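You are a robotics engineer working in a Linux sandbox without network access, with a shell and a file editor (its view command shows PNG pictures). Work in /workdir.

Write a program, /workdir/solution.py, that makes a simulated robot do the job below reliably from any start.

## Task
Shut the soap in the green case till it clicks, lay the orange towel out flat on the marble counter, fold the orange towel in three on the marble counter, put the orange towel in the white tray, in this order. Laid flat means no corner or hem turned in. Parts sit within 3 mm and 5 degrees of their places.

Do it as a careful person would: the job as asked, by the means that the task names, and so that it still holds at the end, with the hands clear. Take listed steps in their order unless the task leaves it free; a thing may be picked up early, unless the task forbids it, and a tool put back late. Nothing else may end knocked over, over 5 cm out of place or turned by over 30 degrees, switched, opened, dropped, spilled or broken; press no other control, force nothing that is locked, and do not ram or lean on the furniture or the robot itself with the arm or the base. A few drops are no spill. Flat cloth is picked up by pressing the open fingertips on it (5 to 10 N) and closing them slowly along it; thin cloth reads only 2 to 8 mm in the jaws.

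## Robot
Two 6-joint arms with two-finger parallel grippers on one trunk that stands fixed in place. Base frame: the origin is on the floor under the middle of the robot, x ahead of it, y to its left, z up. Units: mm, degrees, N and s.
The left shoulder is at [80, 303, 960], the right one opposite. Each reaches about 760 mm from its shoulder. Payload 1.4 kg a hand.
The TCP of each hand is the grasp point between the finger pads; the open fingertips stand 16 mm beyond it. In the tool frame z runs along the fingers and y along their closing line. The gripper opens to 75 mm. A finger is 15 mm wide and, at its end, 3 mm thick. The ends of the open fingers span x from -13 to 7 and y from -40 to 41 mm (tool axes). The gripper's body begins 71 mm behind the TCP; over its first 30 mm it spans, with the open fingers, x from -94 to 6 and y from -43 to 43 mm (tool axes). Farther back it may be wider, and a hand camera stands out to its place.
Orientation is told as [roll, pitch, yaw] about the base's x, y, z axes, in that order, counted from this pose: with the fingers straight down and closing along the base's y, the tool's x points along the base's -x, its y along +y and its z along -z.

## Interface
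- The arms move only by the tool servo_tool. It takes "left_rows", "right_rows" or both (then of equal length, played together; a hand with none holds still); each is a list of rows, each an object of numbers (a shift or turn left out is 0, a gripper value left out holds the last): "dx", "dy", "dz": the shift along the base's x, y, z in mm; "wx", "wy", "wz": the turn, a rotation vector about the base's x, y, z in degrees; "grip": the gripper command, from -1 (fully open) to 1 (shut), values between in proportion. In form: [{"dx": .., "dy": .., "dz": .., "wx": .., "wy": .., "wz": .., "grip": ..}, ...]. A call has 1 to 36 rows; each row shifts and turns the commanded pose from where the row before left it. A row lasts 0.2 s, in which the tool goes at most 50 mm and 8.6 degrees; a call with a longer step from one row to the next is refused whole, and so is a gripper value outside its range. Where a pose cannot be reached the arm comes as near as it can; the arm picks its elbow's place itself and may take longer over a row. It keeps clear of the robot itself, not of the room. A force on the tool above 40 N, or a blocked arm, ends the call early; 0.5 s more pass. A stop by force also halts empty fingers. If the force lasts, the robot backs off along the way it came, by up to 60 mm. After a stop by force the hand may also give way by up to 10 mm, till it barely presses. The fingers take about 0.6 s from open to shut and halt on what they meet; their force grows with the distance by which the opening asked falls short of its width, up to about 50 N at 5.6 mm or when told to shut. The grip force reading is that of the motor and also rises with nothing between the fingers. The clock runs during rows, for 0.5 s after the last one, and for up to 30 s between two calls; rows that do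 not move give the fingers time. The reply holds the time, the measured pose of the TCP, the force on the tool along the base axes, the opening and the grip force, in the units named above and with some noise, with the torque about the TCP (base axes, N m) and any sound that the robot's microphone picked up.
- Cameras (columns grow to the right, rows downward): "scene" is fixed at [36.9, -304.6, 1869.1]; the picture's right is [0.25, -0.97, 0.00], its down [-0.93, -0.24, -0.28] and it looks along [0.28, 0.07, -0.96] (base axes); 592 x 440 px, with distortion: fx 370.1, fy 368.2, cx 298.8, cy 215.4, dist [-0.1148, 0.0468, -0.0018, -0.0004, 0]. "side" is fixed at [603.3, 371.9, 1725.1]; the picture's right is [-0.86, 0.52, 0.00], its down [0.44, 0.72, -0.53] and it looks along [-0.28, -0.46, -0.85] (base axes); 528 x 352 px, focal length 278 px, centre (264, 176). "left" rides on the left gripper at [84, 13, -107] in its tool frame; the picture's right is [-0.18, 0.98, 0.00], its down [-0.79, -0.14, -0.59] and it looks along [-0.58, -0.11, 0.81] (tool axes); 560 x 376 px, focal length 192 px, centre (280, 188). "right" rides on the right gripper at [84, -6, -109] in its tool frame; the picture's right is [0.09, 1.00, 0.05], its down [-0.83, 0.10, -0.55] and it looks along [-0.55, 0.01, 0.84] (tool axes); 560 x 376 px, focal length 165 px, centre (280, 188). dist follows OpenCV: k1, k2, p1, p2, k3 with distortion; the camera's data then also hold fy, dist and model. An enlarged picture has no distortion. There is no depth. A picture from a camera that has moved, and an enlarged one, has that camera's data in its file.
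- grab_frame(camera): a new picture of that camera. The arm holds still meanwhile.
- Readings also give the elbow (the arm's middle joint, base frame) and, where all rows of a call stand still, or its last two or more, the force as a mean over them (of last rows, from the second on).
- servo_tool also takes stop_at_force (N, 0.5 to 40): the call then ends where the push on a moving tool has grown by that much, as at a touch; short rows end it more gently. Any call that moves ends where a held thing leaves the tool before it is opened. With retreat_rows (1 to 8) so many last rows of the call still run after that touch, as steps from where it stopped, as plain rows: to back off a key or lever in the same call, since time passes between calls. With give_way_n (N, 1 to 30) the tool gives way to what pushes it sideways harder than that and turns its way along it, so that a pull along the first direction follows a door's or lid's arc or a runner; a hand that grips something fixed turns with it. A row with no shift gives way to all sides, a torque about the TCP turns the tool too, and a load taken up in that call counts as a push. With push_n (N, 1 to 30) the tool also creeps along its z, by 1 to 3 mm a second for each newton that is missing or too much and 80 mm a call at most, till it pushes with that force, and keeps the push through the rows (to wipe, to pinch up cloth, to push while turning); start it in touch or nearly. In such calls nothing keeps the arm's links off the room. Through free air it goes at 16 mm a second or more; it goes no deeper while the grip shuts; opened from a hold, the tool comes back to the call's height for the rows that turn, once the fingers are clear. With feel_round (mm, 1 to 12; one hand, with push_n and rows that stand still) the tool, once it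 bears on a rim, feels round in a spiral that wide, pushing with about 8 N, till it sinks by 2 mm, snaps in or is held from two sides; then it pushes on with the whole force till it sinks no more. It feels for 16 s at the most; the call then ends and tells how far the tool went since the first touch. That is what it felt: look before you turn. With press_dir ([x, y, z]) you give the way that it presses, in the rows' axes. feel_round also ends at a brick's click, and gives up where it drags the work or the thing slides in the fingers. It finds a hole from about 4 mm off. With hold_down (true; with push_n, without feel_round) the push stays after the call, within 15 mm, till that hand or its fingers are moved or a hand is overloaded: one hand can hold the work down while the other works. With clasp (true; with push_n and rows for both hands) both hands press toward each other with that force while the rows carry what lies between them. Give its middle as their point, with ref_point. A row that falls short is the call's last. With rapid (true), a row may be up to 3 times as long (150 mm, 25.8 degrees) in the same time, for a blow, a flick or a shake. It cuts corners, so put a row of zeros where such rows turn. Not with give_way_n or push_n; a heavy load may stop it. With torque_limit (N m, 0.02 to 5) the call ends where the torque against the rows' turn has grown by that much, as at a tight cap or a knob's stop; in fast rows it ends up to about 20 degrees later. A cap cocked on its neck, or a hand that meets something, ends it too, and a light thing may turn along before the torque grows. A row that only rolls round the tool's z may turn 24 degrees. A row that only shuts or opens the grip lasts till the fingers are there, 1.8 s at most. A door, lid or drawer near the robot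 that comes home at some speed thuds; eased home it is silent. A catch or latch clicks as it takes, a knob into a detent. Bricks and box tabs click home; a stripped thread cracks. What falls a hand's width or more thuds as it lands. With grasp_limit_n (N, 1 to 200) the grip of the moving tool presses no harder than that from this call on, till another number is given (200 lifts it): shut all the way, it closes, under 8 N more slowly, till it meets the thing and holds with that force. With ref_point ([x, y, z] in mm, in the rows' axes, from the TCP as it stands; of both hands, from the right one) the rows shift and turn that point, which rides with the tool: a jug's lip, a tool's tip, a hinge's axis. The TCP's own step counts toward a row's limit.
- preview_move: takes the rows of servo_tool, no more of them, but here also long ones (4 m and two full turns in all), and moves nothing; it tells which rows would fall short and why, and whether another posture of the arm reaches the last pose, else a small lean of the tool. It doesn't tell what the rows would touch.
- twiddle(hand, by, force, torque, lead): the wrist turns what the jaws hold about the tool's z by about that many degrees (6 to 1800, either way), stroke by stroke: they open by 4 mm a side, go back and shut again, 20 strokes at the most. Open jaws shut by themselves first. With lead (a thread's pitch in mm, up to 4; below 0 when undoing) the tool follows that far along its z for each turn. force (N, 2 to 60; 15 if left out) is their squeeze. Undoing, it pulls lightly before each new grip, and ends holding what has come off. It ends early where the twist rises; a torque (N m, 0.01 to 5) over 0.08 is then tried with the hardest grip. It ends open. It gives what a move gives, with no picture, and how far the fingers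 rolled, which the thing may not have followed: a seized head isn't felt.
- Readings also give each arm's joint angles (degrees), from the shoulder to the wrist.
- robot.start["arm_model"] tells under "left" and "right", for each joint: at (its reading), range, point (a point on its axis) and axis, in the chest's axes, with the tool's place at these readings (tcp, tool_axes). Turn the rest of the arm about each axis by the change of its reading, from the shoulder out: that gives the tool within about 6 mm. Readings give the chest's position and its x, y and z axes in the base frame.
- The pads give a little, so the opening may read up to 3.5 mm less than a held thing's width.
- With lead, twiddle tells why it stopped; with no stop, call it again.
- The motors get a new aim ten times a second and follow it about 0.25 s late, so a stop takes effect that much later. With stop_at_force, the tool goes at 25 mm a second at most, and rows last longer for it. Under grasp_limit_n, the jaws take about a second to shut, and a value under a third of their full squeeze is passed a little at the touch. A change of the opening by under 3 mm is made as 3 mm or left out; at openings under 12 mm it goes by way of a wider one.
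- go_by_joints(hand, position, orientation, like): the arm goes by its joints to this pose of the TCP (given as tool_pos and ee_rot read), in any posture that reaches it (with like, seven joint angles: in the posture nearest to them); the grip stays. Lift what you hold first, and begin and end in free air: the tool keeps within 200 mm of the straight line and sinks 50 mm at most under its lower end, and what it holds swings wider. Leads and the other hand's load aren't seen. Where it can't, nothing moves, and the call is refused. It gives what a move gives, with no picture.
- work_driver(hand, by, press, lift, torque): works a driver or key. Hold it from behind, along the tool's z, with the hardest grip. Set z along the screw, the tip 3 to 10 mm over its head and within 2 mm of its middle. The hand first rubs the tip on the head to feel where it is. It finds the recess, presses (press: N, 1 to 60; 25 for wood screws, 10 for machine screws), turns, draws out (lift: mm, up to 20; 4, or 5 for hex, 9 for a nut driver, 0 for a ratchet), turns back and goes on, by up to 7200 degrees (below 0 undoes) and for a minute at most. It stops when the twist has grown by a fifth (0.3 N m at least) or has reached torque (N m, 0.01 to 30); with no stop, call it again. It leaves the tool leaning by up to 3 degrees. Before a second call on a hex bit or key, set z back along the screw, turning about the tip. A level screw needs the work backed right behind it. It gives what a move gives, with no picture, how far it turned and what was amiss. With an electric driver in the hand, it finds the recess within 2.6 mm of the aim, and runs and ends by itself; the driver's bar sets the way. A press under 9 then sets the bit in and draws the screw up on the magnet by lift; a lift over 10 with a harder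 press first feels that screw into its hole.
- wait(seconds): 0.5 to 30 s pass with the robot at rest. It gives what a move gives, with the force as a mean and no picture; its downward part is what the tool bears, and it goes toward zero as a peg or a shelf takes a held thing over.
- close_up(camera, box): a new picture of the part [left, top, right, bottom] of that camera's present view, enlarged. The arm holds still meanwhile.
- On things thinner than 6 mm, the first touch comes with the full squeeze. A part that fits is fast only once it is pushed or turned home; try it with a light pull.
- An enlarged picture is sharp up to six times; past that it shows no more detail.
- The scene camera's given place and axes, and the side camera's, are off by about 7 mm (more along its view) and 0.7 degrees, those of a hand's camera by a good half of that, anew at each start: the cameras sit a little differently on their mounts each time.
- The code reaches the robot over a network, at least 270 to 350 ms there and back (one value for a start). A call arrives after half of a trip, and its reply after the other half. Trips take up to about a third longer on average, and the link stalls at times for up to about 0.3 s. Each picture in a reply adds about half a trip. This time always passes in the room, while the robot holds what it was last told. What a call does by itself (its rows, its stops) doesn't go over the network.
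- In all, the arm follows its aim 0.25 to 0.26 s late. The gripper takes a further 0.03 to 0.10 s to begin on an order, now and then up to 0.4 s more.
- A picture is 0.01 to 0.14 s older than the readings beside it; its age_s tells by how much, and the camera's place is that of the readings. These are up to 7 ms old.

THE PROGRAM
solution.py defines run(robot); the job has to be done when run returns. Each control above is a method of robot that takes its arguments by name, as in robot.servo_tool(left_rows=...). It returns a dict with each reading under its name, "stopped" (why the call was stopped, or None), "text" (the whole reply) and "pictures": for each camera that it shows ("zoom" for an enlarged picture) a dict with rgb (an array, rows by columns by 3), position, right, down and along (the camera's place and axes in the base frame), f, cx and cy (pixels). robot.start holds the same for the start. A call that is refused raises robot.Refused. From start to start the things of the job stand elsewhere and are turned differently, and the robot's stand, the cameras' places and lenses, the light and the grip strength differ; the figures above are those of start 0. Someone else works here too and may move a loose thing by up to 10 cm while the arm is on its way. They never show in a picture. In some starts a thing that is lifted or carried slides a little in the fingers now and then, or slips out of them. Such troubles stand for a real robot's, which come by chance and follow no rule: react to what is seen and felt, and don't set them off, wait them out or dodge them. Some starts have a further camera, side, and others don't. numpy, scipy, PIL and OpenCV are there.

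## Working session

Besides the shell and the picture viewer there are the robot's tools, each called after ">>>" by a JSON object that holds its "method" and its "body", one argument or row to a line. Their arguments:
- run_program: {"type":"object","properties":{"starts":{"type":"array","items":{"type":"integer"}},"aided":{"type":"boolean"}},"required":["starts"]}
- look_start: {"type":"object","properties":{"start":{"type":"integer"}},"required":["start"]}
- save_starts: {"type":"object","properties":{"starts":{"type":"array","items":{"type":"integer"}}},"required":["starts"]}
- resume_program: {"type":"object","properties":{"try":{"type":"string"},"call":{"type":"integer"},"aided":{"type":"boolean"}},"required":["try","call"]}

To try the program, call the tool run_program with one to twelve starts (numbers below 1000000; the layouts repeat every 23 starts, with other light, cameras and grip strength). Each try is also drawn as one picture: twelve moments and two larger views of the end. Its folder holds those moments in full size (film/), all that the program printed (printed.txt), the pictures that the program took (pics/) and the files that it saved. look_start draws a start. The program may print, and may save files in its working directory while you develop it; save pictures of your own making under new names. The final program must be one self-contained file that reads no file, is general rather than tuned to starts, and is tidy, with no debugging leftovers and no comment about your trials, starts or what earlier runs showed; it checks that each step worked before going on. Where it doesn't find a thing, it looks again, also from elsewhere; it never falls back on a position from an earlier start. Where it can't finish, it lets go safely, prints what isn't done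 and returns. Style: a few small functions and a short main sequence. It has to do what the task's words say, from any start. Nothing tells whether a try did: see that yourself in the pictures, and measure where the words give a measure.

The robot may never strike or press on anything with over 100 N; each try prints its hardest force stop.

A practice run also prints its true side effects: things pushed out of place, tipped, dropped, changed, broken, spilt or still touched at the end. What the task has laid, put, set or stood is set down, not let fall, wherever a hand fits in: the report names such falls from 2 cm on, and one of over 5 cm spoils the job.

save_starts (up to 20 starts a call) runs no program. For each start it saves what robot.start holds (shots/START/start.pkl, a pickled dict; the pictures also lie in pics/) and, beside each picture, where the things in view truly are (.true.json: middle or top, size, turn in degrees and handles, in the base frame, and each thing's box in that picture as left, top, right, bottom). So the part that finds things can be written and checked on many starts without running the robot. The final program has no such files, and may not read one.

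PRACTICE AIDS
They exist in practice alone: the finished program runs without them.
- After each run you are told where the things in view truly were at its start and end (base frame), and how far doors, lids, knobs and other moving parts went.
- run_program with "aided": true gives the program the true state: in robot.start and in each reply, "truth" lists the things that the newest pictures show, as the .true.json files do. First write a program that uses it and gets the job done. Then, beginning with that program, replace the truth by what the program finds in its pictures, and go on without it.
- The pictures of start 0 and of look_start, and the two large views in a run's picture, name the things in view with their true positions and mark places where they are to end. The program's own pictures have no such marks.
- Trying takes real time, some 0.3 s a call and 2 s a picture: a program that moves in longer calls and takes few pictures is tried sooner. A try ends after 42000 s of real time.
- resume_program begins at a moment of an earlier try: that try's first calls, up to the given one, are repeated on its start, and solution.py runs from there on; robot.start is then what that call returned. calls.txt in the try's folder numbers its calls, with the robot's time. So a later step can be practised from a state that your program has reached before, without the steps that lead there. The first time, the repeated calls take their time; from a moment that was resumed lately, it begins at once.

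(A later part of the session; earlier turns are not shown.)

```bash
cd /workdir && cat src/d_towel.py
```

```text
from c_counter import *


# ---------------------------------------------------------------- the towel

Corner = namedtuple("Corner", "flaw place inward angle")
Oblong = namedtuple("Oblong", "middle yaw deep wide gap")
Pinch = namedtuple("Pinch", "flaw hand corner tip yaw lean opening turn")
CROWDED = 50                                 # the flaw of a pinch that is only made for want of any other


def cloth_corners(view):
    """The corners of the towel's outline, the cleanest right angles first."""
    edge = ndimage.gaussian_filter1d(outline(view.towel), 1.0, axis=0, mode="wrap")
    run = np.r_[0, np.cumsum(np.linalg.norm(np.diff(edge, axis=0), axis=1))]
    edge = view.place(np.column_stack([np.interp(np.arange(0, run[-1], 1 / view.step), run, c) for c in edge.T]))
    chord = np.linalg.norm(np.roll(edge, 14, 0) - np.roll(edge, -14, 0), axis=1)
    creases = ndimage.gaussian_gradient_magnitude(np.log(view.rgb[..., 1] + 6), 1.5)
    inner, corners = grown(view.towel, -5), []
    for i in np.flatnonzero((chord < 25) & (chord == ndimage.minimum_filter1d(chord, 21, mode="wrap"))):
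        legs = [edge[(i + way * np.arange(3, 26)) % len(edge)] for way in (1, -1)]
        ways = [unit(leg[-6:].mean(0) - leg[:6].mean(0)) for leg in legs]
        inward = unit(ways[0] + ways[1])
        near = inner & (np.linalg.norm(view.points - edge[i] - 25 * inward, axis=-1) < 20)
        if view.towel[np.linalg.norm(view.points - edge[i] - 8 * inward, axis=-1) < 2].sum() < 5 or near.sum() < 100:
            continue
        bow = sum(np.std(np.cross(leg - leg[0], way)[:, 2]) for leg, way in zip(legs, ways))
        angle = np.degrees(np.arccos(ways[0] @ ways[1]))
        flaw = abs(angle - 90) / 20 + bow / 1.5 + np.percentile(creases[near], 95) / 0.06
        corners.append(Corner(flaw, edge[i], heading(inward), angle))
    return sorted(corners, key=lambda corner: corner.flaw)


def farthest(view, direction):
    return view.cloth[np.argmax(view.cloth @ direction)]


def towel_end(view, place, flaw=1.5):
    """The end of the towel at this place of its outline, as a Corner."""
    near = view.cloth[np.linalg.norm(view.cloth - place, axis=1) < 55]
    return Corner(flaw, place, heading(near.mean(0) - place), 360 * len(near) * view.step**2 / (np.pi * 55**2))


def towel_ends(view):
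    """The left and the right end of a towel that lies drawn out."""
    left = farthest(view, toward(90))
    right = view.cloth[np.argmax(np.linalg.norm(view.cloth - left, axis=1))]
    return towel_end(view, left), towel_end(view, right)


def hidden_hem(view, start, end):
    """The share of the best nearly straight line between two corners along which no hem shows."""
    along, across = np.meshgrid(np.linspace(0.04, 0.96, 70), np.arange(-50.0, 51), indexing="ij")
    places = start + along[..., None] * (end - start) + across[..., None] * unit(np.cross(UP, end - start))
    tones = sample(blur(np.log(view.rgb[..., 1] + 6) - view.towel, 0.8), view.pixel(places))
    costs = np.clip(1.3 - np.abs(np.gradient(tones, axis=1)) / 0.04, 0, 1)
    costs[[0, -1]] += np.maximum(np.abs(across[0]) - 14, 0)
    total, bend = costs[0], 0.04 * np.subtract.outer(across[0], across[0])**2
    for cost in costs[1:]:
        total = cost + (total + bend).min(1)
    return total.min() / len(costs)


def crowding(counter, tip, yaw, lean):
    """How much is in the way of a pinch: the counter's edge, other things, the soap case, the tray's rim."""
    place, axes = counter.local(tip), rot(UP * (yaw - counter.yaw))
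    count = int(place[0] < 3 + 22 * abs(axes[0, 1]))
    for points, behind in ((counter.things, 15), (counter.case, 170 if lean > 25 else 15), (counter.rim, 25)):
        ahead, aside, _ = ((points - place) @ axes).T
        count += np.any((np.abs(aside) < 44) & (-behind < ahead) & (ahead < 40 - lean / 2))
    return count


def least_lean(hand, tip, yaw):
    """How far a hand turned to this yaw has to lean to set both fingertips down at tip; infinite if it cannot."""
    for lean in range(0, 41, 5):
        if min(hand.slack(tip + UP * rise, tool_axes(yaw, lean)) for rise in (-10, 50)) > 2:
            return lean
    return np.inf


def plan_pinch(counter, hand, corner, turn, goal):
    """The best Pinch at a corner that leaves the wrist room to turn it so far on the way to goal, or None."""
    tip, pointed, options = corner.place + 33 * toward(corner.inward), corner.angle < 75, []
    for yaw in heading(tip - hand.root) + np.arange(-110, 111, 10):
        lean, facing = least_lean(hand, tip, yaw), np.cos(np.radians(yaw - corner.inward))
        if lean < np.inf:
            flaw = (1 - facing**2) * (4.0 if pointed else 1.5) + 0.3 * max(facing, 0) + lean / 40
            flaw += CROWDED * crowding(counter, tip, yaw, lean)
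            flaw += max(abs(yaw + turn - heading(goal - hand.root)) - 105, 0) / 40
            options.append(Pinch(flaw, hand, corner, tip, yaw, lean, 64 if pointed else 56, turn))
    return min(options, key=lambda option: option.flaw, default=None)


def poise(counter, hand, tip, axes, opening):
    """Brings the fingertips, so far open, above a spot."""
    rows = hand.travel(tip + 60 * UP, axes)
    hand.play([rows[0] | grip_row(opening)] + rows[1:])
    hand.sight(counter.chart)


def press(hand, tip, axes=None):
    """Sets the fingertips down on the spot below them."""
    hand.move(tip + 25 * UP, axes, 100)
    hand.settle(2.5, 2)
    hand.move(tip - 5 * UP, axes, 50)
    DBG("press", hand, tip)


def pinch(counter, plan):
    """Presses the open fingertips on the cloth and shuts them along it; tells whether they hold it."""
    hand, axes = plan.hand, tool_axes(plan.yaw, plan.lean)
    poise(counter, hand, plan.tip, hand.leaning(plan.tip + 60 * UP, axes), plan.opening)
    press(hand, plan.tip, axes)
    if not hand.play([grip_row(plan.opening * share) for share in (0.75, 0.5, 0.25, 0)], grasp_limit_n=200):
        hand.play([grip_row(0)])
    DBG("shut", hand)
    return hand.width() > 2.4


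def carry_rows(hand, tips, yaw):
    """Rows through these places of the fingertips, turning to upright at this yaw on the way."""
    start = hand.goal[1]
    tilt = unit(np.cross(-UP, start[:, 2])) * np.degrees(np.arccos(min(-start[2, 2], 1)))
    first = hand.aim[0] + wrapped(heading((rot(-tilt) @ start)[:, 1]) - 90 - hand.aim[0])
    reach = heading(tips[-1] - hand.root)
    last = reach + np.clip((first if yaw is None else yaw) - reach, -112, 112)
    return hand.through([hand.joints(tip, hand.leaning(tip, rot(tilt * (1 - s)) @ tool_axes(first + (last - first) * s)))
                         for tip, s in zip(tips, np.arange(1, len(tips) + 1) / len(tips))])


def carry(hands, *stations, yaws=None, speed=150.0):
    """Moves the fingertips of these hands in step through stations, each of which has a place for every hand."""
    rows = [[] for _ in hands]
    for tips in stations:
        count = 1 + int(max(np.linalg.norm(tip - hand.goal[0]) for hand, tip in zip(hands, tips)) / (0.2 * speed))
        for hand, tip, yaw, own in zip(hands, tips, yaws or [None, None], rows):
            own += carry_rows(hand, np.linspace(hand.goal[0], tip, max(count, 18 if yaws else 1) + 1)[1:], yaw)
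    return together(hands, rows)


def let_go(hands):
    together(hands, [[grip_row(58)]] * len(hands))
    carry(hands, [hand.goal[0] + 90 * UP for hand in hands])


def trail(counter, hand):
    """The way along which this hand can best trail the hanging towel onto the counter."""
    depth, side, _ = counter.local(hand.root)
    start = max(counter.end - 540, side - np.sqrt(max(690**2 - (100 - depth)**2, 0)))
    stop = min(counter.end - 65, side + np.sqrt(max(650**2 - (100 - depth)**2, 0)))
    return [counter.at(100, start + share * (stop - start), height)
            for share, height in ((0, 450), (0.22, 370), (0.82, 45), (1, 20))]


def trail_down(counter, hand, yaw):
    """Lifts the towel that the hand holds till it hangs free, and trails it onto the counter."""
    way = trail(counter, hand)
    carry([hand], way[:1], yaws=[yaw])
    carry([hand], way[1:2], way[2:3], speed=240)
    carry([hand], way[3:], yaws=[yaw - 90])
    let_go([hand])
    return way[-1:]


def put_down(counter, hands):
    """Lays the towel down if a hand still holds it, and frees the hands; returns where that hand lets go."""
    holder = next((hand for hand in hands[::-1] if 2 < hand.width() < 25 and counter.local(hand.goal[0])[2] > 60), None)
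    for hand in hands:
        if hand is not holder:
            let_go([hand])
            park([hand])
    return trail_down(counter, holder, holder.yaw()) if holder else []


def draw_out(counter, hands, corners):
    """Lifts the towel by the best of these corners and trails it along the counter; returns where that is put down."""
    options = []
    for hand, corner, lap in product(hands, corners, (-360, 0, 360)):
        way = trail(counter, hand)
        plan = plan_pinch(counter, hand, corner, wrapped(counter.yaw - corner.inward) + lap, way[0])
        if plan:
            options.append((corner.flaw + 0.4 * plan.flaw + max(380 - (way[-1] - way[0])[1], 0) / 30, plan))
    if not options:
        raise Failed("the towel is out of reach")
    _, plan = min(options, key=lambda option: option[0])
    lift = 150 if counter.local(plan.tip)[1] < counter.end else 380
    if pinch(counter, plan) and carry([plan.hand], [plan.tip + lift * UP]):
        return trail_down(counter, plan.hand, plan.yaw + plan.turn)
    return put_down(counter, [plan.hand])


def stretch(counter, plans):
    """Lifts two pinched corners and parts them till the cloth between is taut; returns half their distance."""
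    hands, yaws, least = [plan.hand for plan in plans], [plan.yaw + plan.turn for plan in plans], np.inf
    for half in np.arange(np.linalg.norm(plans[0].tip - plans[1].tip) / 2 - 20, 225, 8):
        if not carry(hands, [counter.at(100, counter.middle + side, 280) for side in (half, -half)], yaws=yaws):
            return None
        lag = 2 * half - np.linalg.norm(hands[0].pose()[0] - hands[1].pose()[0])
        least, yaws = min(least, lag), None
        DBG("say", "  |", round(2 * half), round(lag))
        if lag > least + 12:
            return half - (lag - least - 5) / 2
    return half


def spread(counter, plans, toward_robot):
    """Stretches the towel between two corners and lays it down; returns where these are put down."""
    hands, far = [plan.hand for plan in plans], counter.far
    lifted = all(pinch(counter, plan) for plan in plans) and carry(hands, [hand.goal[0] + 100 * UP for hand in hands])
    half = lifted and stretch(counter, plans)
    if half:
        sides = min(counter.middle, counter.end - 65 - half) + np.array([half, -half])
        roots = [counter.local(hand.root) for hand in hands]
        nearest = max(root[0] + np.sqrt(max(150**2 - (side - root[1])**2, 0)) for root, side in zip(roots, sides))
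        farthest = [max(root[0] + np.sqrt(max(630**2 - (side - root[1])**2, 0)), 60) for root, side in zip(roots, sides)]
        if toward_robot:
            way, farthest = [(far - 5, 260), (far - 5, 225), (far - 65, 185), (far - 190, 50), (far - 220, 20)], [far, far]
        else:
            way = (max(nearest, -40), 250), (max(nearest, -40), 170), (far - 100, 50), (far - 30, 20)
        stations = [[counter.at(min(depth, limit), side, height) for side, limit in zip(sides, farthest)]
                    for depth, height in way]
        if carry(hands, *stations[:2]) and carry(hands, *stations[2:], speed=200):
            carry(hands, [tip - 18 * UP for tip in stations[-1]], speed=60)
            let_go(hands)
            return stations[-1]
    return put_down(counter, hands)


def lies_behind(left, right):
    """Whether the cloth runs away from the robot at the cleaner of these two corners."""
    return np.cross(right.place - left.place, toward(min(left, right, key=lambda corner: corner.flaw).inward))[2] > 0


def plan_pair(counter, hands, corners, inward):
    """Pinches for both hands at two corners that are to be turned till they point inward by this angle, or None."""
    plans = [plan_pinch(counter, hand, corner, wrapped(counter.yaw - sign * inward - corner.inward),
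                        counter.at(100, counter.middle + sign * 165))
             for hand, corner, sign in zip(hands, corners, (1, -1))]
    return plans if all(plan and plan.flaw < CROWDED for plan in plans) else None


def hem_pair(counter, hands, corners):
    """Pinches at the two ends of a long hem that lies free, or None."""
    options = []
    for left in corners:
        for right in corners:
            way, flaws = right.place - left.place, sorted([left.flaw, right.flaw])
            if abs(np.linalg.norm(way) - LENGTH + 14) < 38 and way[1] < -150 and flaws[0] < 1.2 and flaws[1] < 1.6:
                hidden = hidden_hem(counter.view, left.place, right.place)
                DBG("say", "  pair", np.round([np.linalg.norm(way), 100 * hidden]))
                plans = hidden < 0.2 and plan_pair(counter, hands, (left, right), 45 if lies_behind(left, right) else 135)
                if plans:
                    options.append((sum(flaws) + 5 * hidden + 0.3 * (plans[0].flaw + plans[1].flaw), plans))
    return min(options, key=lambda option: option[0], default=(0, None))[1]


def rectangle(counter):
    """The Oblong that the towel's outline makes; its gap is how far the cloth stays from the worst corner."""
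    view, middle = counter.view, counter.view.cloth.mean(0)
    angle = counter.yaw + wrapped(cv2.minAreaRect(outline(view.towel))[2] - counter.yaw, 90)
    local = (view.cloth - middle) @ rot(UP * angle)
    size = np.sqrt(12) * local.std(0)
    gap = max((size.sum() / 2 - (local @ [a, b, 0]).max()) / np.sqrt(2) for a in (1, -1) for b in (1, -1))
    return Oblong(middle, angle, size[0], size[1], gap)


def ripple(view):
    """How strongly ridges shade the towel: about 0.05 where it lies smooth."""
    weight, tone = np.float32(grown(view.towel, -6)), np.log(view.rgb[..., 1] + 6)
    fine, coarse = (blur(tone * weight, sigma) / (blur(weight, sigma) + 1e-3) for sigma in (2.5, 14))
    return np.percentile(np.abs(fine - coarse)[weight > 0], 99.5)


def poise_to_slide(counter, hand, spot, shift, opening):
    """Poises the hand over a spot. Far out it is shut and lies on its side, which keeps its camera off the counter."""
    reach = heading(spot - hand.root)
    ways = [(tool_axes(reach, lean), opening) for lean in range(5, 36, 5)]
    ways += [(tool_axes(reach + 80, lean, reach), 0) for lean in range(10, 66, 5)]
    places = spot - 20 * UP, spot + 25 * UP, spot + shift - 20 * UP, spot + shift + 25 * UP
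    poise(counter, hand, spot, *next((way for way in ways if min(hand.slack(tip, way[0]) for tip in places) > 3), ways[-1]))


def slide(hand, spot, shift, force):
    """Presses on the thing at the spot below the fingertips and slides it, for as long as they stay on it."""
    press(hand, spot)
    goal, left = hand.pose()[0] + shift, np.linalg.norm(shift)
    going = hand.play(hand.bear_down(force) + [{}])
    while going and left > 4 and (hand.goal[0] - goal) @ unit(shift) < 40 and hand.pose()[0][2] > spot[2] - 10:
        going = hand.move(hand.goal[0] + min(left + 4, 25) * unit(shift), speed=50)
        left = (goal - hand.pose()[0]) @ unit(shift)
    DBG("true", hand, "slid")
    hand.play(hand.line(np.r_[hand.pose()[0][:2], hand.goal[0][2]]) + hand.bear_down(0) + hand.rise())


def smooth(counter, hands, shape):
    """Slides a hem of the spread towel outward where it is rucked up or overhangs; tells whether there was need."""
    (depths, sides, _), pulls = counter.local(counter.view.cloth).T, []
    for offset, weight in ((0, 1.4), (150, 1), (-150, 1)):
        side = sides.mean() + offset
        near, far = np.percentile(depths[np.abs(sides - side) < 25], [0.5, 99.5])
        lack = max(min(WIDTH + 6 - (far - near), 120 * (ripple(counter.view) - 0.08)), 0)
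        pulls.append((weight, min(counter.far - far, lack + 3 * max(-near, 0)), counter.at(far - 30, side), 1))
        pulls.append((weight * 0.8, min(near + 12, lack), counter.at(near + 35, side), -1))
    _, length, spot, sign = max(pulls, key=lambda pull: pull[0] * pull[1])
    if length > 7:
        hand, shift = nearest(hands, spot), sign * length * toward(shape.yaw)
        DBG("say", "  smooth", sign * length.round())
        poise_to_slide(counter, hand, spot, shift, 50)
        slide(hand, spot, shift, 4)
    return length > 7


def open_further(counter, hands, held, by_hem):
    """Spreads the towel by a free hem or by its ends, or else draws it out; returns where it was let go."""
    view, corners = counter.view, cloth_corners(counter.view)
    for tip in held:
        for i in np.flatnonzero([np.linalg.norm(corner.place - tip) < 70 for corner in corners])[:1]:
            corners[i] = corners[i]._replace(flaw=np.clip(corners[i].flaw, 1.1, 1.5))
    pair, ends = by_hem and hem_pair(counter, hands, corners), towel_ends(view)
    if pair:
        return spread(counter, pair, lies_behind(*[plan.corner for plan in pair]))
    if len(held) == 1:
        pair = np.linalg.norm(ends[0].place - ends[1].place) > 350 and plan_pair(counter, hands, ends, 90)
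        if pair:
            return spread(counter, pair, False)
        corners.append(ends[1]._replace(flaw=0))
    corners += [towel_end(view, farthest(view, toward(way)), 5) for way in range(0, 360, 60)]
    corners.append(Corner(9, view.cloth.mean(0) - 33 * toward(0), 0, 180))
    return draw_out(counter, hands, [corner for corner in corners
                                     if all(np.linalg.norm(corner.place - tip) > 70 for tip in held)])


def lay_out(counter, hands):
    """Works at the towel until it lies flat."""
    held, strokes, shares = [], 0, [0.0]
    for attempt in range(DBG("tries", 40)):
        view, shape = counter.look(), rectangle(counter)
        share = len(view.cloth) / (LENGTH * WIDTH)
        DBG("look", counter)
        if share > 0.72 and shape.gap < 25 and shape.wide > LENGTH - 30 and strokes < 4 and smooth(counter, hands, shape):
            strokes += 1
        elif share > 0.96 and shape.gap < 12 and ripple(view) < 0.13 + 0.003 * attempt:
            return
        else:
            gaining = share > 1.1 * shares[-1] or share > 0.8 and len(shares) < 6
            held, strokes = open_further(counter, hands, held, gaining), 0
            shares = shares + [share] if len(held) == 2 else [0.0]
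    raise Failed("the towel does not lie flat")
```

```bash
cd /workdir && cat src/e_fold.py src/g_main.py; cat dev/harness.py
```

```text
from d_towel import *


# ---------------------------------------------------------------- folding, and the tray

TRAY = np.array([305.0, 205.0, 25.0])


def turn_over(counter, hands, spot, goal):
    """Pinches the cloth between a spot and the hem behind it, and lays that spot face down at goal."""
    way, radius = toward(heading(goal - spot)), np.linalg.norm(goal - spot) / 2
    options = [(least_lean(hand, spot - 22 * way, yaw) + abs(skew) + np.linalg.norm(goal - hand.root) / 10, hand, yaw)
               for hand, skew in product(hands, (0, -15, 15, -30, 30))
               for yaw in [counter.yaw + wrapped(heading(way) + 90 - counter.yaw, 180) + skew]]
    flaw, hand, yaw = min(options, key=lambda option: option[0])
    if flaw == np.inf:
        return False
    axes, shares = tool_axes(yaw, least_lean(hand, spot - 22 * way, yaw)), np.arange(1, 21) / 20
    poise(counter, hand, spot - 22 * way, axes, 46)
    press(hand, spot - 22 * way)
    rows = hand.line(hand.goal[0] + 22 * way, speed=20)
    hand.play([row | grip_row(width) for row, width in zip(rows, np.linspace(40, 0, len(rows)))] + [grip_row(0)])
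    DBG("shut", hand)
    tips = [spot + share * (goal - spot) + 0.65 * radius * np.sin(np.pi * share) * UP for share in shares]
    postures = [hand.joints(tip, hand.leaning(tip, rot(np.cross(UP, way) * 55 * share) @ axes))
                for tip, share in zip(tips, shares)]
    carried = hand.width() > 2.4 and hand.play(hand.through(postures))
    hand.play([grip_row(36)] + hand.line(hand.goal[0] + 40 * way * carried + 40 * UP, speed=100))
    carry([hand], [hand.goal[0] + 50 * UP])
    return carried


def has_thirds(shape, thirds, leeway=1.0):
    """Whether the towel's outline is a neat oblong of so many thirds of its length."""
    return max(shape.gap / 16, abs(shape.deep - WIDTH - 5) / 23, abs(shape.wide - thirds * LENGTH / 3 - 3) / 25) < leeway


def fold_flap(counter, hands, turn, thirds, bare, height):
    """Folds one end of the towel in, corner by corner, till so many thirds are left; tells whether they are.

    The flap goes the way of this turn from the counter's depth, and leaves so much of the towel bare."""
    started = False
    for _ in range(5):
        view, shape = counter.view, rectangle(counter)
        DBG("look", counter)
        if has_thirds(shape, thirds + 1):
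            way, away = toward(shape.yaw + turn), toward(shape.yaw)
            corner = shape.middle - shape.wide / 2 * way - shape.deep / 2 * away
            spot = corner + 40 * way + max(15, 8 - counter.local(corner)[0]) * away
            started = turn_over(counter, hands, spot, corner + (shape.wide - bare - 50) * way + 5 * away + height * UP)
        elif started and not has_thirds(shape, thirds):
            near, far = farthest(view, way - away), farthest(view, way + away)
            way, away = toward(heading(far - near) + turn), unit(far - near)
            loose = towel_end(view, farthest(view, -way))
            turn_over(counter, hands, loose.place + 42 * toward(loose.inward),
                      far - (bare + 42) * way - 26 * away + height * UP)
        else:
            break
        counter.look()
    return has_thirds(rectangle(counter), thirds)


def fold_in_three(counter, hands):
    return fold_flap(counter, hands, -90, 2, LENGTH / 3 + 17, 35) and fold_flap(counter, hands, 90, 1, 4, 45)


def find_tray(counter):
    """The middle of the tray's floor and the heading of its long side: a plain white oblong with a sharp rim."""
    for view in counter.views(counter.at(190, counter.end + 270, TRAY[2]), 330, 2.5):
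        bright, red, yellow = shades(view.rgb, counter.behind_edge(view))
        warm = red + yellow
        veined = blur(np.abs(blur(warm, 0.8) - blur(warm, 3.2)), 1.6)
        plain = (view.seen & (bright > -0.4) & (warm > -0.25)) * np.clip(0.5 - 10 * warm, 0, 1) / (1 + (veined / 0.008)**2)
        covered = grown(sample(np.uint8(counter.view.towel), counter.view.pixel(view.points)) > 0, 4)
        score, middle, yaw = find_oblong(view, np.where(covered, 0.6, plain), TRAY, counter.yaw + np.arange(-30, 31, 1.5))
        DBG("say", "tray", counter.local(middle), yaw, round(score, 3))
        if score > 0.011:
            middle = view.lowered(middle, counter.origin[2] + TRAY[2])
            corners = middle + TRAY / 2 * [[1, 1, 0], [1, -1, 0], [-1, -1, 0], [-1, 1, 0]] @ rot(-UP * yaw)
            counter.rim = counter.local(np.linspace(corners, np.roll(corners, 1, 0), 30).reshape(-1, 3))
            return middle - (TRAY[2] - 4) * UP, yaw
    raise Failed("the tray is not in sight")


def plan_stack(hands, shape, goal, goal_yaw):
    """The best Pinch across the near end of the folded towel for laying it at goal, or None."""
    tip, options = shape.middle + (63 - shape.deep / 2) * toward(shape.yaw) + 6 * UP, []
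    for hand, across, flip, lean in product(hands, (90, -90, 75, -75), (0, 180), range(0, 31, 5)):
        yaw, turn, end = shape.yaw + across, goal_yaw + flip - shape.yaw, goal - 50 * toward(goal_yaw + flip)
        last = tool_axes(yaw + turn, lean)
        leaned = hand.leaning(end, last)
        tilt = np.linalg.norm(rotvec(leaned @ last.T))
        if tilt < min(35 - lean, 12) and min(hand.slack(tip - 15 * UP, tool_axes(yaw, lean)), hand.slack(end, leaned)) > 1:
            options.append(Pinch(lean + 2 * tilt + flip / 10 - 1.5 * abs(across), hand, None, tip, yaw, lean, 70, turn))
    return min(options, key=lambda option: option.flaw, default=None)


def move_stack(counter, plan, shape, goal):
    """Lifts the folded towel by one end, lays it down at goal from its other end on, and strokes the pinch out."""
    hand, away = plan.hand, toward(shape.yaw + plan.turn)
    first, last = (tool_axes(plan.yaw + turn, plan.lean) for turn in (0, plan.turn))

    def go(tip, axes, speed):
        return hand.line(tip, hand.leaning(tip, axes), speed)

    if pinch(counter, plan) and hand.width() > 7:
        rows = go(plan.tip + 50 * toward(shape.yaw) + 110 * UP, first, 150)
        rows += go(plan.tip + 90 * toward(shape.yaw) + 265 * UP, first, 150) + go(goal + 20 * away + 265 * UP, last, 150)
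        for along, height, speed in ((110, 195, 80), (82, 145, 120), (12, 80, 120), (-52, 35, 80), (-52, -8, 50)):
            rows += go(goal + along * away + height * UP, last, speed)
        if hand.play(rows):
            rows = hand.line(hand.goal[0] - 25 * away + 6 * UP, rot(np.cross(away, UP) * 12) @ last, speed=15)
            hand.play([row | grip_row(width) for row, width in zip(rows, np.linspace(14, 72, len(rows)))])
    hand.play([grip_row(72)] + hand.rise(hand.goal[0][2] + 90))


def put_in_tray(counter, hands):
    """Lays the folded towel in the tray; tells whether it lies there, still folded."""
    for _ in range(7):
        shape, (goal, yaw) = rectangle(counter), find_tray(counter)
        DBG("look", counter)
        if not has_thirds(shape, 1, 1.7):
            break
        if np.all(np.abs((counter.view.cloth - goal) @ rot(UP * yaw)) < TRAY / 2) and has_thirds(shape, 1, 1.1):
            return True
        if not plan_stack(hands, shape, goal, yaw):
            goal, yaw = counter.at(130, counter.end - 80), counter.yaw
        plan = plan_stack(hands, shape, goal, yaw)
        if not plan:
            break
        move_stack(counter, plan, shape, goal)
        counter.look()
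    return False


from f_soap import *


# ---------------------------------------------------------------- the job

def calibrate(counter, hand):
    """Calibrates a hand over the nearest bare spot of the marble, or over another if that fails."""
    heap = counter.local(counter.view.cloth)[:, 1].max()
    side = min(max(counter.local(hand.root)[1], heap + 110), counter.end - 95)
    inward = np.sign(heap + counter.end - 2 * side)
    if not any(hand.calibrate(counter, counter.at(depth, side + inward * step)) for depth, step in ((70, 0), (100, 30), (50, 60))):
        raise Failed(f"the {hand.side} hand does not find its bearings")
    park([hand])


def stow_towel(counter, hands):
    """Lays the towel flat, folds it and puts it in the tray, starting over where it comes undone."""
    counter.find_room()
    for _ in range(DBG("rounds", 4)):
        lay_out(counter, hands)
        if fold_in_three(counter, hands) and put_in_tray(counter, hands):
            return
    raise Failed("the towel does not stay folded")


def give_up(hands):
    """Sets down whatever the hands hold, opens them and takes them away."""
    for hand in hands:
        hand.resync()
    holding = [hand for hand in hands if hand.width() > 2 and hand.reply[hand.side + "_grasp_force"] > 5]
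    if holding:
        carry(holding, [np.r_[hand.goal[0][:2], LEVEL + 10] for hand in holding], speed=60)
        together(holding, [[grip_row(75)]] * len(holding))
    park(hands)


def run(robot):
    hands = Hand(robot, "left"), Hand(robot, "right")
    left_to_do = ["shutting the soap in its case", "laying the towel flat, folding it and putting it in the tray"]
    try:
        counter = Counter(robot, hands)
        for hand in hands:
            calibrate(counter, hand)
        for step in (shut_soap, stow_towel):
            step(counter, hands)
            print("Done:", left_to_do.pop(0))
    except (Failed, robot.Refused) as reason:
        print(f"Stopped: {reason}. Not done: {'; '.join(left_to_do)}.")
        give_up(hands)
import sys; sys.path[:0]=['/workdir/dev','/workdir/src']
from g_main import *
from hooks import wrap,S
import pickle,dbg
def setup(robot):
    H=Hand(robot,'left'),Hand(robot,'right')
    if robot.start['time_s']>5:
        d,hs=pickle.load(open('/workdir/dev/cal%d.pkl'%dbg.startno(),'rb'));C=Counter.__new__(Counter);C.__dict__.update(d,robot=robot,hands=H)
        for h,x in zip(H,hs): h.error,h.doubt,h.mount=x;h.resync()
        C.look();S['C']=C;H[0].post=H[1].post=C.find_post()
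        return C,H
    C=S['C']=Counter(robot,H)
    for h in H: calibrate(C,h)
    pickle.dump(({k:v for k,v in C.__dict__.items() if k not in('robot','hands','view')},[(h.error,h.doubt,h.mount) for h in H]),open('cal.pkl','wb'))
    print('room',C.end.round(),C.middle.round(),C.far.round(),'robot',C.local(np.zeros(3)))
    return C,H
@wrap
def run(robot):
    C,H=setup(robot)
    try: shut_soap(C,H);S['say']='click %ds'%max(h.reply['time_s'] for h in H)
    except Failed as e: S['say']=str(e)
    stow_towel(C,H);S['say']+=' done %ds'%max(h.reply['time_s'] for h in H)
```

```bash
cd /workdir && cat src/head.txt src/a_arm.py; cat dev/hooks.py dev/dbg.py 2>/dev/null | head -220; cat dev/build.py
```

```text
"""Shuts the soap in its case, lays the towel out flat, folds it in three and puts it in the tray.

Things are found in top views made from the scene camera's pictures. Each hand learns where its fingertips
are in those views by matching the marble's veins in its own camera, and the counter's height by touch.
Lengths are in mm, angles in degrees and forces in N.
"""
from collections import namedtuple
from itertools import product

import cv2
import numpy as np
from scipy import ndimage, optimize
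from scipy.spatial.transform import Rotation
from hooks import DBG

UP = np.array([0.0, 0.0, 1.0])
DOWN = np.diag([-1.0, 1.0, -1.0])            # tool axes with the fingers straight down
TIP = 16.0                                   # the fingertips stand this far beyond the TCP
UPPER_ARM, FOREARM, WRIST, ELBOW_KINK = 264.0, 252.2, 74.0, 13.76
WRIST_TO_TIP = np.array([44.0, 0.0, 166.3 + TIP])
LOW = np.array([-140.0, -80.0, 30.0, -84.0, -84.0, -114.0])     # usable joint ranges
HIGH = np.array([140.0, 112.0, 165.0, 85.0, 84.0, 114.0])
FRICTION = np.array([0.41, 0.8, 0.6, 0.55, 0.5, 0.38])          # how far each joint trails its command
BACKLASH = np.array([0.13, 0, 0, 0, 0, 0])                      # the part of this that its reading does not show
STIFFNESS = np.array([24.0, 24.0, 24.0, 12.0, 12.0, 12.0])      # N mm per degree squared


class Failed(Exception):
    """A step could not be done."""


# ---------------------------------------------------------------- geometry and arms

def rot(vector):
    return Rotation.from_rotvec(vector, degrees=True).as_matrix()


def rotvec(matrix):
    return Rotation.from_matrix(matrix).as_rotvec(degrees=True)


def unit(vector):
    return np.asarray(vector, float) / max(np.linalg.norm(vector), 1e-9)


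def heading(vector):
    return np.degrees(np.arctan2(vector[1], vector[0]))


def toward(degrees):
    return np.array([np.cos(np.radians(degrees)), np.sin(np.radians(degrees)), 0.0])


def wrapped(degrees, period=360):
    return (degrees + period / 2) % period - period / 2


def tool_axes(yaw, lean=0.0, lean_heading=None):
    """Fingers down and turned by yaw, then leaning so that they point toward lean_heading (or yaw)."""
    return rot(toward((yaw if lean_heading is None else lean_heading) - 90) * lean) @ rot(UP * yaw) @ DOWN


def arm_joints(tip, axes):
    """Joint angles that put the fingertips at tip, counted from the arm's root."""
    wrist = tip - axes @ WRIST_TO_TIP
    local = rot(-UP * heading(wrist)) @ axes
    pitch, swing = np.arctan2(local[0, 2], -local[2, 2]), np.arcsin(np.clip(local[1, 2], -1, 1))
    out, up = np.hypot(*wrist[:2]) - 20 - WRIST * np.sin(pitch), wrist[2] + WRIST * np.cos(pitch)
    bend = np.arccos(np.clip((out**2 + up**2 - UPPER_ARM**2 - FOREARM**2) / (2 * UPPER_ARM * FOREARM), -1, 0.965))
    shoulder = np.arctan2(out, up) - np.arctan2(FOREARM * np.sin(bend), UPPER_ARM + FOREARM * np.cos(bend))
    shoulder, bend, pitch, swing = np.degrees([shoulder, bend, pitch, swing])
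    roll = heading((rot([-swing, 0, 0]) @ rot([0, pitch, 0]) @ local @ DOWN)[:, 0])
    elbow = bend + ELBOW_KINK
    return np.array([heading(wrist), shoulder, elbow, 180 - pitch - shoulder - elbow, swing, roll])


def arm_pose(joints):
    """Place of the fingertips, counted from the arm's root, and the tool's axes."""
    turn, shoulder, elbow, wrist, swing, roll = joints
    angles = np.radians([shoulder, shoulder + elbow - ELBOW_KINK, shoulder + elbow + wrist])
    links = np.array([UPPER_ARM, FOREARM, WRIST])
    axes = rot(UP * turn) @ rot([0, shoulder + elbow + wrist - 180, 0]) @ rot([swing, 0, 0]) @ rot(UP * roll) @ DOWN
    return toward(turn) * (20 + links @ np.sin(angles)) + UP * (links @ np.cos(angles)) + axes @ WRIST_TO_TIP, axes


def grip_row(width):
    return {"grip": float(np.clip(1 - width / 37.5, -1, 1))}


class Arm:
    """One arm. Its poses are those of the fingertips; its moves make up for the friction in its joints."""

    def __init__(self, robot, side):
        self.robot, self.side, self.reply, self.heard = robot, side, robot.start, ""
        self.root = np.array([60.0, 300.0 if side == "left" else -300.0, 960.0])
        self.error = np.zeros(9)                             # of the joint readings and of the root's place
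        self.doubt = np.diag([1.0, 1, 1, 2, 2, 3, 12, 12, 12])**2
        self.lead = np.zeros(6)
        self.resync()

    def resync(self):
        """Takes the pose at which the arm has come to rest as its goal."""
        self.aim, self.goal, (self.bias, self.strain) = self.posture(), self.pose(), np.zeros((2, 6))
        self.sent = arm_pose(self.aim + self.lead)

    def reading(self, reply=None):
        reply = reply or self.reply
        axes = Rotation.from_euler("xyz", reply[self.side + "_ee_rot"], degrees=True).as_matrix() @ DOWN
        return reply[self.side + "_tool_pos"] + TIP * axes[:, 2] - self.root, axes

    def posture(self):
        return arm_joints(*self.reading()) - BACKLASH * self.lead / FRICTION

    def pose(self):
        return self.forward(self.posture())

    def width(self):
        return self.reply[self.side + "_gripper_width"]

    def joints(self, tip, axes):
        return arm_joints(tip - self.root - self.error[6:], axes) - self.error[:6]

    def forward(self, joints):
        tip, axes = arm_pose(joints + self.error[:6])
        return tip + self.root + self.error[6:], axes

    def correct(self, tip, axes, noise):
        """Learns from the pose at which the tool is seen to be, by one step of a Kalman filter."""
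        joints = self.posture()

        def miss(change):
            place, turn = self.forward(joints + change[:6])
            return np.r_[place + change[6:] - tip, rotvec(turn @ axes.T)]

        slope = np.array([miss(change) - miss(-change) for change in np.eye(9)]).T / 2
        doubt = self.doubt + np.diag([0.1] * 6 + [2.0] * 3)**2
        gain = doubt @ slope.T @ np.linalg.inv(slope @ doubt @ slope.T + np.diag([noise] * 3 + [0.4 * noise] * 3)**2)
        self.error -= gain @ miss(np.zeros(9))
        self.doubt = doubt - gain @ slope @ doubt
        self.goal = self.forward(self.aim)

    def slack(self, tip, axes):
        """Degrees left to the nearest joint limit; negative out of reach."""
        joints = self.joints(tip, axes)
        return min((joints - LOW).min(), (HIGH - joints).min())

    def rows_to(self, joints):
        tip, axes = arm_pose(np.clip(joints + self.lead + self.bias + self.strain, LOW - 1, HIGH + 1))
        step = np.r_[tip - self.sent[0] - TIP * (axes - self.sent[1])[:, 2], rotvec(axes @ self.sent[1].T)]
        count = int(max(np.linalg.norm(step[:3]) / 49, np.linalg.norm(step[3:]) / 8.5)) + 1
        self.sent = tip, axes
        return [dict(zip(("dx", "dy", "dz", "wx", "wy", "wz"), map(float, step / count)))] * count

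    def through(self, postures):
        """Rows that take the joints through these postures."""
        rows = []
        for joints in np.clip(postures, LOW, HIGH):
            self.lead = np.clip(self.lead + 8 * (joints - self.aim), -FRICTION, FRICTION)
            self.aim = joints
            rows += self.rows_to(joints)
        self.goal = self.forward(self.aim)
        return rows

    def line(self, tip, axes=None, speed=200.0):
        """Rows for a straight move from the last goal."""
        shift, change = tip - self.goal[0], self.joints(tip, self.goal[1] if axes is None else axes) - self.aim
        count = int(max(np.linalg.norm(shift) / (0.2 * speed), np.abs(change).max() / 7)) + 1
        return self.through([self.joints(self.goal[0] + shift * s, self.forward(self.aim + change * s)[1])
                             for s in np.arange(1, count + 1) / count])

    def bear_down(self, force):
        """Rows that make the fingertips press straight down with this force from now on."""
        levers = np.array([self.forward(self.aim + step)[0][2] for step in np.eye(6)]) - self.goal[0][2]
        self.strain = -force * levers / STIFFNESS
        return self.rows_to(self.aim)

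    def swing_to(self, joints):
        """Rows for a move by the joints, for long ways through free air."""
        count = int(np.max(np.abs(joints - self.aim) / [6, 6, 6, 7, 7, 7.5])) + 1
        return self.through(np.linspace(self.aim, joints, count + 1)[1:])

    def play(self, rows, **options):
        return together([self], [rows], **options)

    def move(self, tip, axes=None, speed=200.0):
        return self.play(self.line(tip, axes, speed))

    def settle(self, within, tries=6):
        """Nudges the joints until the tool reads as being at its goal; tells whether nothing has stopped it."""
        for _ in range(tries):
            if np.linalg.norm(self.pose()[0] - self.goal[0]) < within:
                break
            error = self.aim - self.posture()
            lagging = error * self.lead > 0
            self.bias = np.clip(self.bias + np.where(lagging, 0.8, 0.3) * error, -1.5, 1.5)
            self.lead = np.where(np.abs(error) > 0.1, np.sign(error) * FRICTION * np.where(lagging, 1, .8), self.lead)
            if not self.play(self.rows_to(self.aim) + [{}]):
                return False
        return True


def together(arms, row_lists, **options):
    """Runs rows on these arms at once; tells whether they ran to their end."""
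    count = max(map(len, row_lists))
    for first in range(0, count, 36):
        rows = {arm.side + "_rows": (rows + [{}] * count)[first:min(first + 36, count)]
                for arm, rows in zip(arms, row_lists)}
        reply = arms[0].robot.servo_tool(**rows, **options)
        for arm in arms:
            arm.reply, arm.heard = reply, arm.heard + (reply.get("heard") or "")
        if "out of reach" in reply["text"]:
            DBG("stopped", reply, rows)
        if reply["stopped"] or "out of reach" in reply["text"] and "short by 0.0 mm" not in reply["text"]:
            DBG("stopped", reply)
            for arm in arms:
                arm.resync()
            return False
    return True
import numpy as np,pickle,sys,traceback
import dbg
S={'n':0}
def DBG(what,*a):
    if what=='variant': return dbg.startno()%2
    if what=='press':
        h,tip=a;p,R=h.pose();print('  pinch',h.side,'at',S['C'].local(tip)[:2].round(),'yaw',round((h.yaw()+180)%360-180),'lean',round(np.degrees(np.arccos(-h.goal[1][2,2]*.99999))),'err',p-tip,h.reply[h.side+'_contact_force'][2],end=' ')
        if S.get('oc') is not None: d=np.linalg.norm((S['oc']-tip)[:,:2],axis=1);print('c%d %.0f'%(d.argmin(),d.min()),end=' ')
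    if what=='where':
        t=dbg.things(S['robot'].grab_frame(camera='scene')).get('orange towel');C=S['C']
        print('   tip',C.local(a[0].pose()[0]).astype(int),*(C.local(np.array(t['own_corners'])).astype(int) if t else []))
    if what=='say': print(*a)
    if what=='stopped' and len(a)>1: open('short.txt','a').write(a[0]['text']+repr(a[1])+'\n')
    if what=='stopped': print('stopped:',(a[0]['stopped'] or '')[:75],[l for l in a[0]['text'].split('\n') if 'out of reach' in l])
    if what=='shut': print('w',a[0].width())
    if what=='snap': print();dbg.snap(S['robot'],*a)
    if what=='look':
        C,cs=a[:2];S['C']=C;v=C.view;t=dbg.things(S['robot'].grab_frame(camera='scene')).get('orange towel');S['n']+=1
        dbg.draw(v,'look %s'%(t and t['lies_open']),cs,*a[2:]);S['oc']=t and np.array(t['own_corners'])
        print('LOOK d%d'%dbg._n[0],v.towel.sum(),*([t['lies_open'],t['top_z'],C.local(S['oc']).astype(int).tolist()] if t else []))
        S.setdefault('open',[]).append(t and t['lies_open']);S['t']=t
        pickle.dump((v.rgb.astype('u1'),v.origin,C.origin,C.yaw,t),open('look%02d.pkl'%S['n'],'wb'))
def wrap(fn):
    def run(robot):
        S['robot']=robot;out=sys.stdout;sys.stdout=open('log.txt','w',buffering=1);msg=''
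        if robot.start['time_s']>1:
            st=dict(robot.wait(seconds=.5));st['pictures']={c:robot.grab_frame(camera=c)['pictures'][c] for c in ('scene','left','right','side')};robot.start=st
        try: fn(robot)
        except Exception as e: traceback.print_exc(file=sys.stdout);msg=repr(e)
        sys.stdout=out;print(S.get('open'),S.get('say',''),msg)
    return run
_DBG=DBG
def DBG(what,*a):
    if what=='fit':
        import cv2
        cam,guess,cover,ch,px,edges,seen,scale,share=a;im=cam['rgb'].copy();n={22:'soap',18:'case',20:'lid'}[guess.shape.size[2]]
        for p,s,e in zip(px,seen,edges): cv2.circle(im,tuple((p*16).astype(int)),8,(255,255,0) if s and np.linalg.norm(p-e)<1.2*scale else (255,0,0),-1,cv2.LINE_AA,4)
        S['fit']=im;S['edges']=edges[seen&(np.linalg.norm(px-edges,axis=1)<2*scale)];S['scale']=scale;S['ch']=ch;S['share']=share
        if 'robot' in S:
            print(' ',n,'%.0f %.0f %d%% t%d %d'%(*ch[:3],np.hypot(*ch[3:5]),100*share),end=';');dbg._n[0]+=1;cv2.imwrite('d%02d.png'%dbg._n[0],im[...,::-1])
            pickle.dump((cam,guess.shape.size,guess.foot,guess.axes,cover and (cover.shape.size,cover.foot,cover.axes)),open('ref%02d.pkl'%dbg._n[0],'wb'))
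        return
    if what=='parts':
        C,v,parts,board=a;S['C']=C;T=dbg.things(S['robot'].grab_frame(camera='scene'));S['n']+=1
        import cv2;from f_soap import surface
        pickle.dump((v.rgb.astype('u1'),v.origin,C.origin,C.yaw,T),open('parts%02d.pkl'%S['n'],'wb'))
        import copy;v=copy.copy(v);v.rgb=v.rgb.copy()
        for p in filter(None,[board,*parts.values()]): cv2.polylines(v.rgb,[cv2.convexHull(v.pixel(p.foot+surface(p.shape)@p.axes.T).round().astype('i4'))],True,{22:(255,0,0),18:(0,0,255),20:(255,0,255),6:(0,0,0)}[p.shape.size[2]],1)
        dbg.draw(v,'parts');return
    if what=='inspect':
        import cv2;from a_arm import rotvec
        h,p,q,sh=a;print('  i',{22:'soap',18:'case',20:'lid'}.get(p.shape.size[2]),(q.foot-p.foot)[:2].round(),round(sh,2),end=' ');dbg._n[0]+=1;cv2.imwrite('d%02d.png'%dbg._n[0],S['fit'][...,::-1])
        pickle.dump((S['cam'],h.pose(),p.shape.size,p.foot,p.axes),open('fit%02d.pkl'%dbg._n[0],'wb'));return
    if what=='joints':
        from a_arm import arm_joints,rotvec
        h=a[0];q=arm_joints(*h.reading());p,R=h.forward(q);W=np.r_[h.reply[h.side+'_contact_force'],h.reply[h.side+'_torque']]
        tau=np.array([np.r_[(h.forward(q+d)[0]-p)*.0573,rotvec(h.forward(q+d)[1]@R.T)]@W for d in np.eye(6)]);print('  dq',q-arm_joints(*h.sent),'tau',tau);return
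    if what=='path': return S.get('path',a[0])
    if what=='rounds': return S.get('rounds',3)
    if what=='look':
        from d_towel import cloth_corners,rectangle,ripple
        C=S['C']=a[0];v=C.view
        if S.get('v') is v: return
        S['v']=v;r=S['robot'].grab_frame(camera='scene');t=dbg.things(r).get('orange towel');S['n']+=1
        dbg.draw(v,'%s'%(t and t['lies_open']),cloth_corners(v));S['oc']=t and np.array(t['own_corners']);s=rectangle(C)
        print('\nLOOK d%d'%dbg._n[0],'%ds %.2f %dx%d g%d r%.2f'%(max(h.reply['time_s'] for h in C.hands),len(v.cloth)/93600,*s[2:],ripple(v)),*([t['lies_open'],C.local(S['oc']).astype(int).tolist()] if t else []))
        S.setdefault('open',[]).append(round(len(v.cloth)/93600,2))
        pickle.dump((v.rgb.astype('u1'),v.origin,C.origin,C.yaw,t),open('look%02d.pkl'%S['n'],'wb'));return
    if what=='true' and a[1]=='slid' and S.get('v'): return print('slid',a[0].pose()[0]-a[0].goal[0])
    if what=='tries': return S.get('tries',24)
    if what=='sight': print(*a,file=open('sight.txt','a'));return len(a)==1 and print('ns',end=' ')
    if what=='near':
        import cv2;from f_soap import placed,raised,CASE
        h,p=a;tip,ax=h.pose();c=raised(p,-13);cam=h.picture((placed(c)-tip)@ax,30);dbg._n[0]+=1;cv2.imwrite('d%02d.png'%dbg._n[0],cam['rgb'][...,::-1])
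        pickle.dump((cam,h.pose(),c.shape.size,c.foot,c.axes),open('near%02d.pkl'%dbg._n[0],'wb'));return
    if what=='offset': return a[0]._replace(foot=a[0].foot+a[0].axes@S.get('offset',[0,0,0])) if a[1].size[2]==20 else a[0]
    if what=='true':
        from a_arm import rot,UP,wrapped
        h=a[0];r=S['robot'].grab_frame(camera=h.side);T=dbg.things(r);c=T.get('green soap case') or S.get('case');S['case']=c
        print('  ',a[1],dbg.extra(h.reply) or '',end=' ');sg=1 if not c or rot(UP*(c['yaw']+90))[:,0]@h.goal[1][:,0]<0 else np.array([-1,-1,1])
        for n in('soap case lid','small soap cake'):
            t=T.get(n)
            if t and c and np.linalg.norm(np.subtract(t['centre'],c['centre'])[:2])<40: print(n[-4:],np.subtract(t['centre'],c['centre'])@rot(UP*(c['yaw']+90))*sg,wrapped(t['yaw']-c['yaw'],180),t['tilt'],end=' ');break
        print(*(['case',c and (c['centre'],c['yaw'],c['tilt'])] if a[1] in('slid','pushed','squeezed') else []),*([T['soap case lid']['centre'],T['soap case lid']['yaw']] if a[1]=='slid' and 'soap case lid' in T else []));return
    return _DBG(what,*a)
import numpy as np,cv2,pickle,time
from geo import project
np.set_printoptions(suppress=True,linewidth=200,precision=1)
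def things(r):
    T={}
    for t in r.get('truth',[]): T[t['name']+('T' if 'top' in t else '')]=t
    return T
def zoom(robot,P,mm,cam='scene',cams=None):
    c=(cams or robot.start['pictures'])[cam];u,v=project(c,P);h=mm*c['f']/np.linalg.norm(c['position']-P)
    H,W=c['rgb'].shape[:2]
    return robot.close_up(camera=cam,box=[float(max(0,u-h)),float(max(0,v-h)),float(min(W,u+h)),float(min(H,v+h))])
def extra(r): return {k:v for k,v in r.items() if not k.startswith(('left','right','chest','stopped')) and k not in('text','truth','pictures','time_s','arm_model') and v}
def log(a,tag=''):
    p,R=a.pose()
    print(tag,'t',a.reply['time_s'],'goal',a.goal[0],'err',p-a.goal[0],'F',a.reply.get(a.side+'_mean force',a.reply[a.side+'_contact_force']),'w',a.width(),extra(a.reply) or '')
def tw(r):
    t=things(r).get('orange towel')
    if t: print('   towel',np.array(t['own_corners']).astype(int).tolist(),t['lies_open'],t['top_z'])
    return t
import os
def startno(): return int(os.getcwd().split('start')[-1].split('_')[0])
class CF:
    def __init__(s,T):
        s.o=np.array(T['marble counterT']['top']);s.yaw=T['marble counterT']['yaw']+90;a=np.radians(s.yaw);s.R=np.array([[np.cos(a),-np.sin(a),0],[np.sin(a),np.cos(a),0],[0,0,1]])
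    def __call__(s,x,y,z=0): return s.o+s.R@[x,y,z]
    def inv(s,p): return (np.array(p)-s.o)@s.R
_n=[0]
def draw(view,tag,corners=(),poly=None):
    im=view.rgb.astype('u1').copy()
    if getattr(view,'towel',None) is not None:
        cs,_=cv2.findContours(view.towel.astype('u1'),cv2.RETR_EXTERNAL,cv2.CHAIN_APPROX_NONE)
    if poly is not None: cv2.polylines(im,[view.pixel(poly).round().astype('i4')],True,(0,120,0),1)
    im=np.ascontiguousarray(im.transpose(1,0,2)[::-1,::-1]);H,W=im.shape[:2]
    for c in corners:
        x,y=view.pixel(c[1]);p=(int(W-1-y),int(H-1-x));cv2.circle(im,p,4,(0,0,255),1);cv2.putText(im,'%.1f'%c[0],(p[0]+5,p[1]-5),0,.5,(0,0,255),1)
    cv2.putText(im,f'{startno()} {tag}',(5,20),0,.7,(0,0,0),2)
    _n[0]+=1;cv2.imwrite(f'd{_n[0]:02d}.png',im[...,::-1])
def snap(robot,tag,P=None,mm=330):
    cam='side' if 'side' in robot.start['pictures'] else 'scene'
    r=zoom(robot,P,mm,cam);im=r['pictures']['zoom']['rgb'].copy();cv2.putText(im,f'{startno()} {tag}',(5,20),0,.7,(0,0,0),2)
    _n[0]+=1;cv2.imwrite(f'd{_n[0]:02d}.png',im[...,::-1]);return r
def hsnap(h,tag,m=60):
    im=h.picture(np.array([[0,-30.,0],[0,30,0]]),m)['rgb'].copy();cv2.putText(im,f'{startno()} {tag}',(5,40),0,.7,(0,0,0),2)
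    _n[0]+=1;cv2.imwrite(f'd{_n[0]:02d}.png',im[...,::-1])
import re,glob,ast
out=[]
for f in sorted(glob.glob('/workdir/src/[a-g]_*.py')):
    s=open(f).read()
    s=re.sub(r'^from (\w+ import \*|hooks import DBG)\n','',s,flags=re.M)
    s=s.replace('''        if "out of reach" in reply["text"]:\n            DBG("stopped", reply, rows)\n''','')
    s=re.sub(r'^ *DBG\(.*\)\n','',s,flags=re.M)
    s=re.sub(r'DBG\("\w+", (\d+)\)',r'\1',s)
    out.append(s.strip('\n'))
s=open('/workdir/src/head.txt').read()+'\n\n\n'.join(out)+'\n'
assert 'DBG' not in s;ast.parse(s);open('/workdir/solution.py','w').write(s)
print(len(s.split('\n')),'lines; longest',max(map(len,s.split('\n'))))
```

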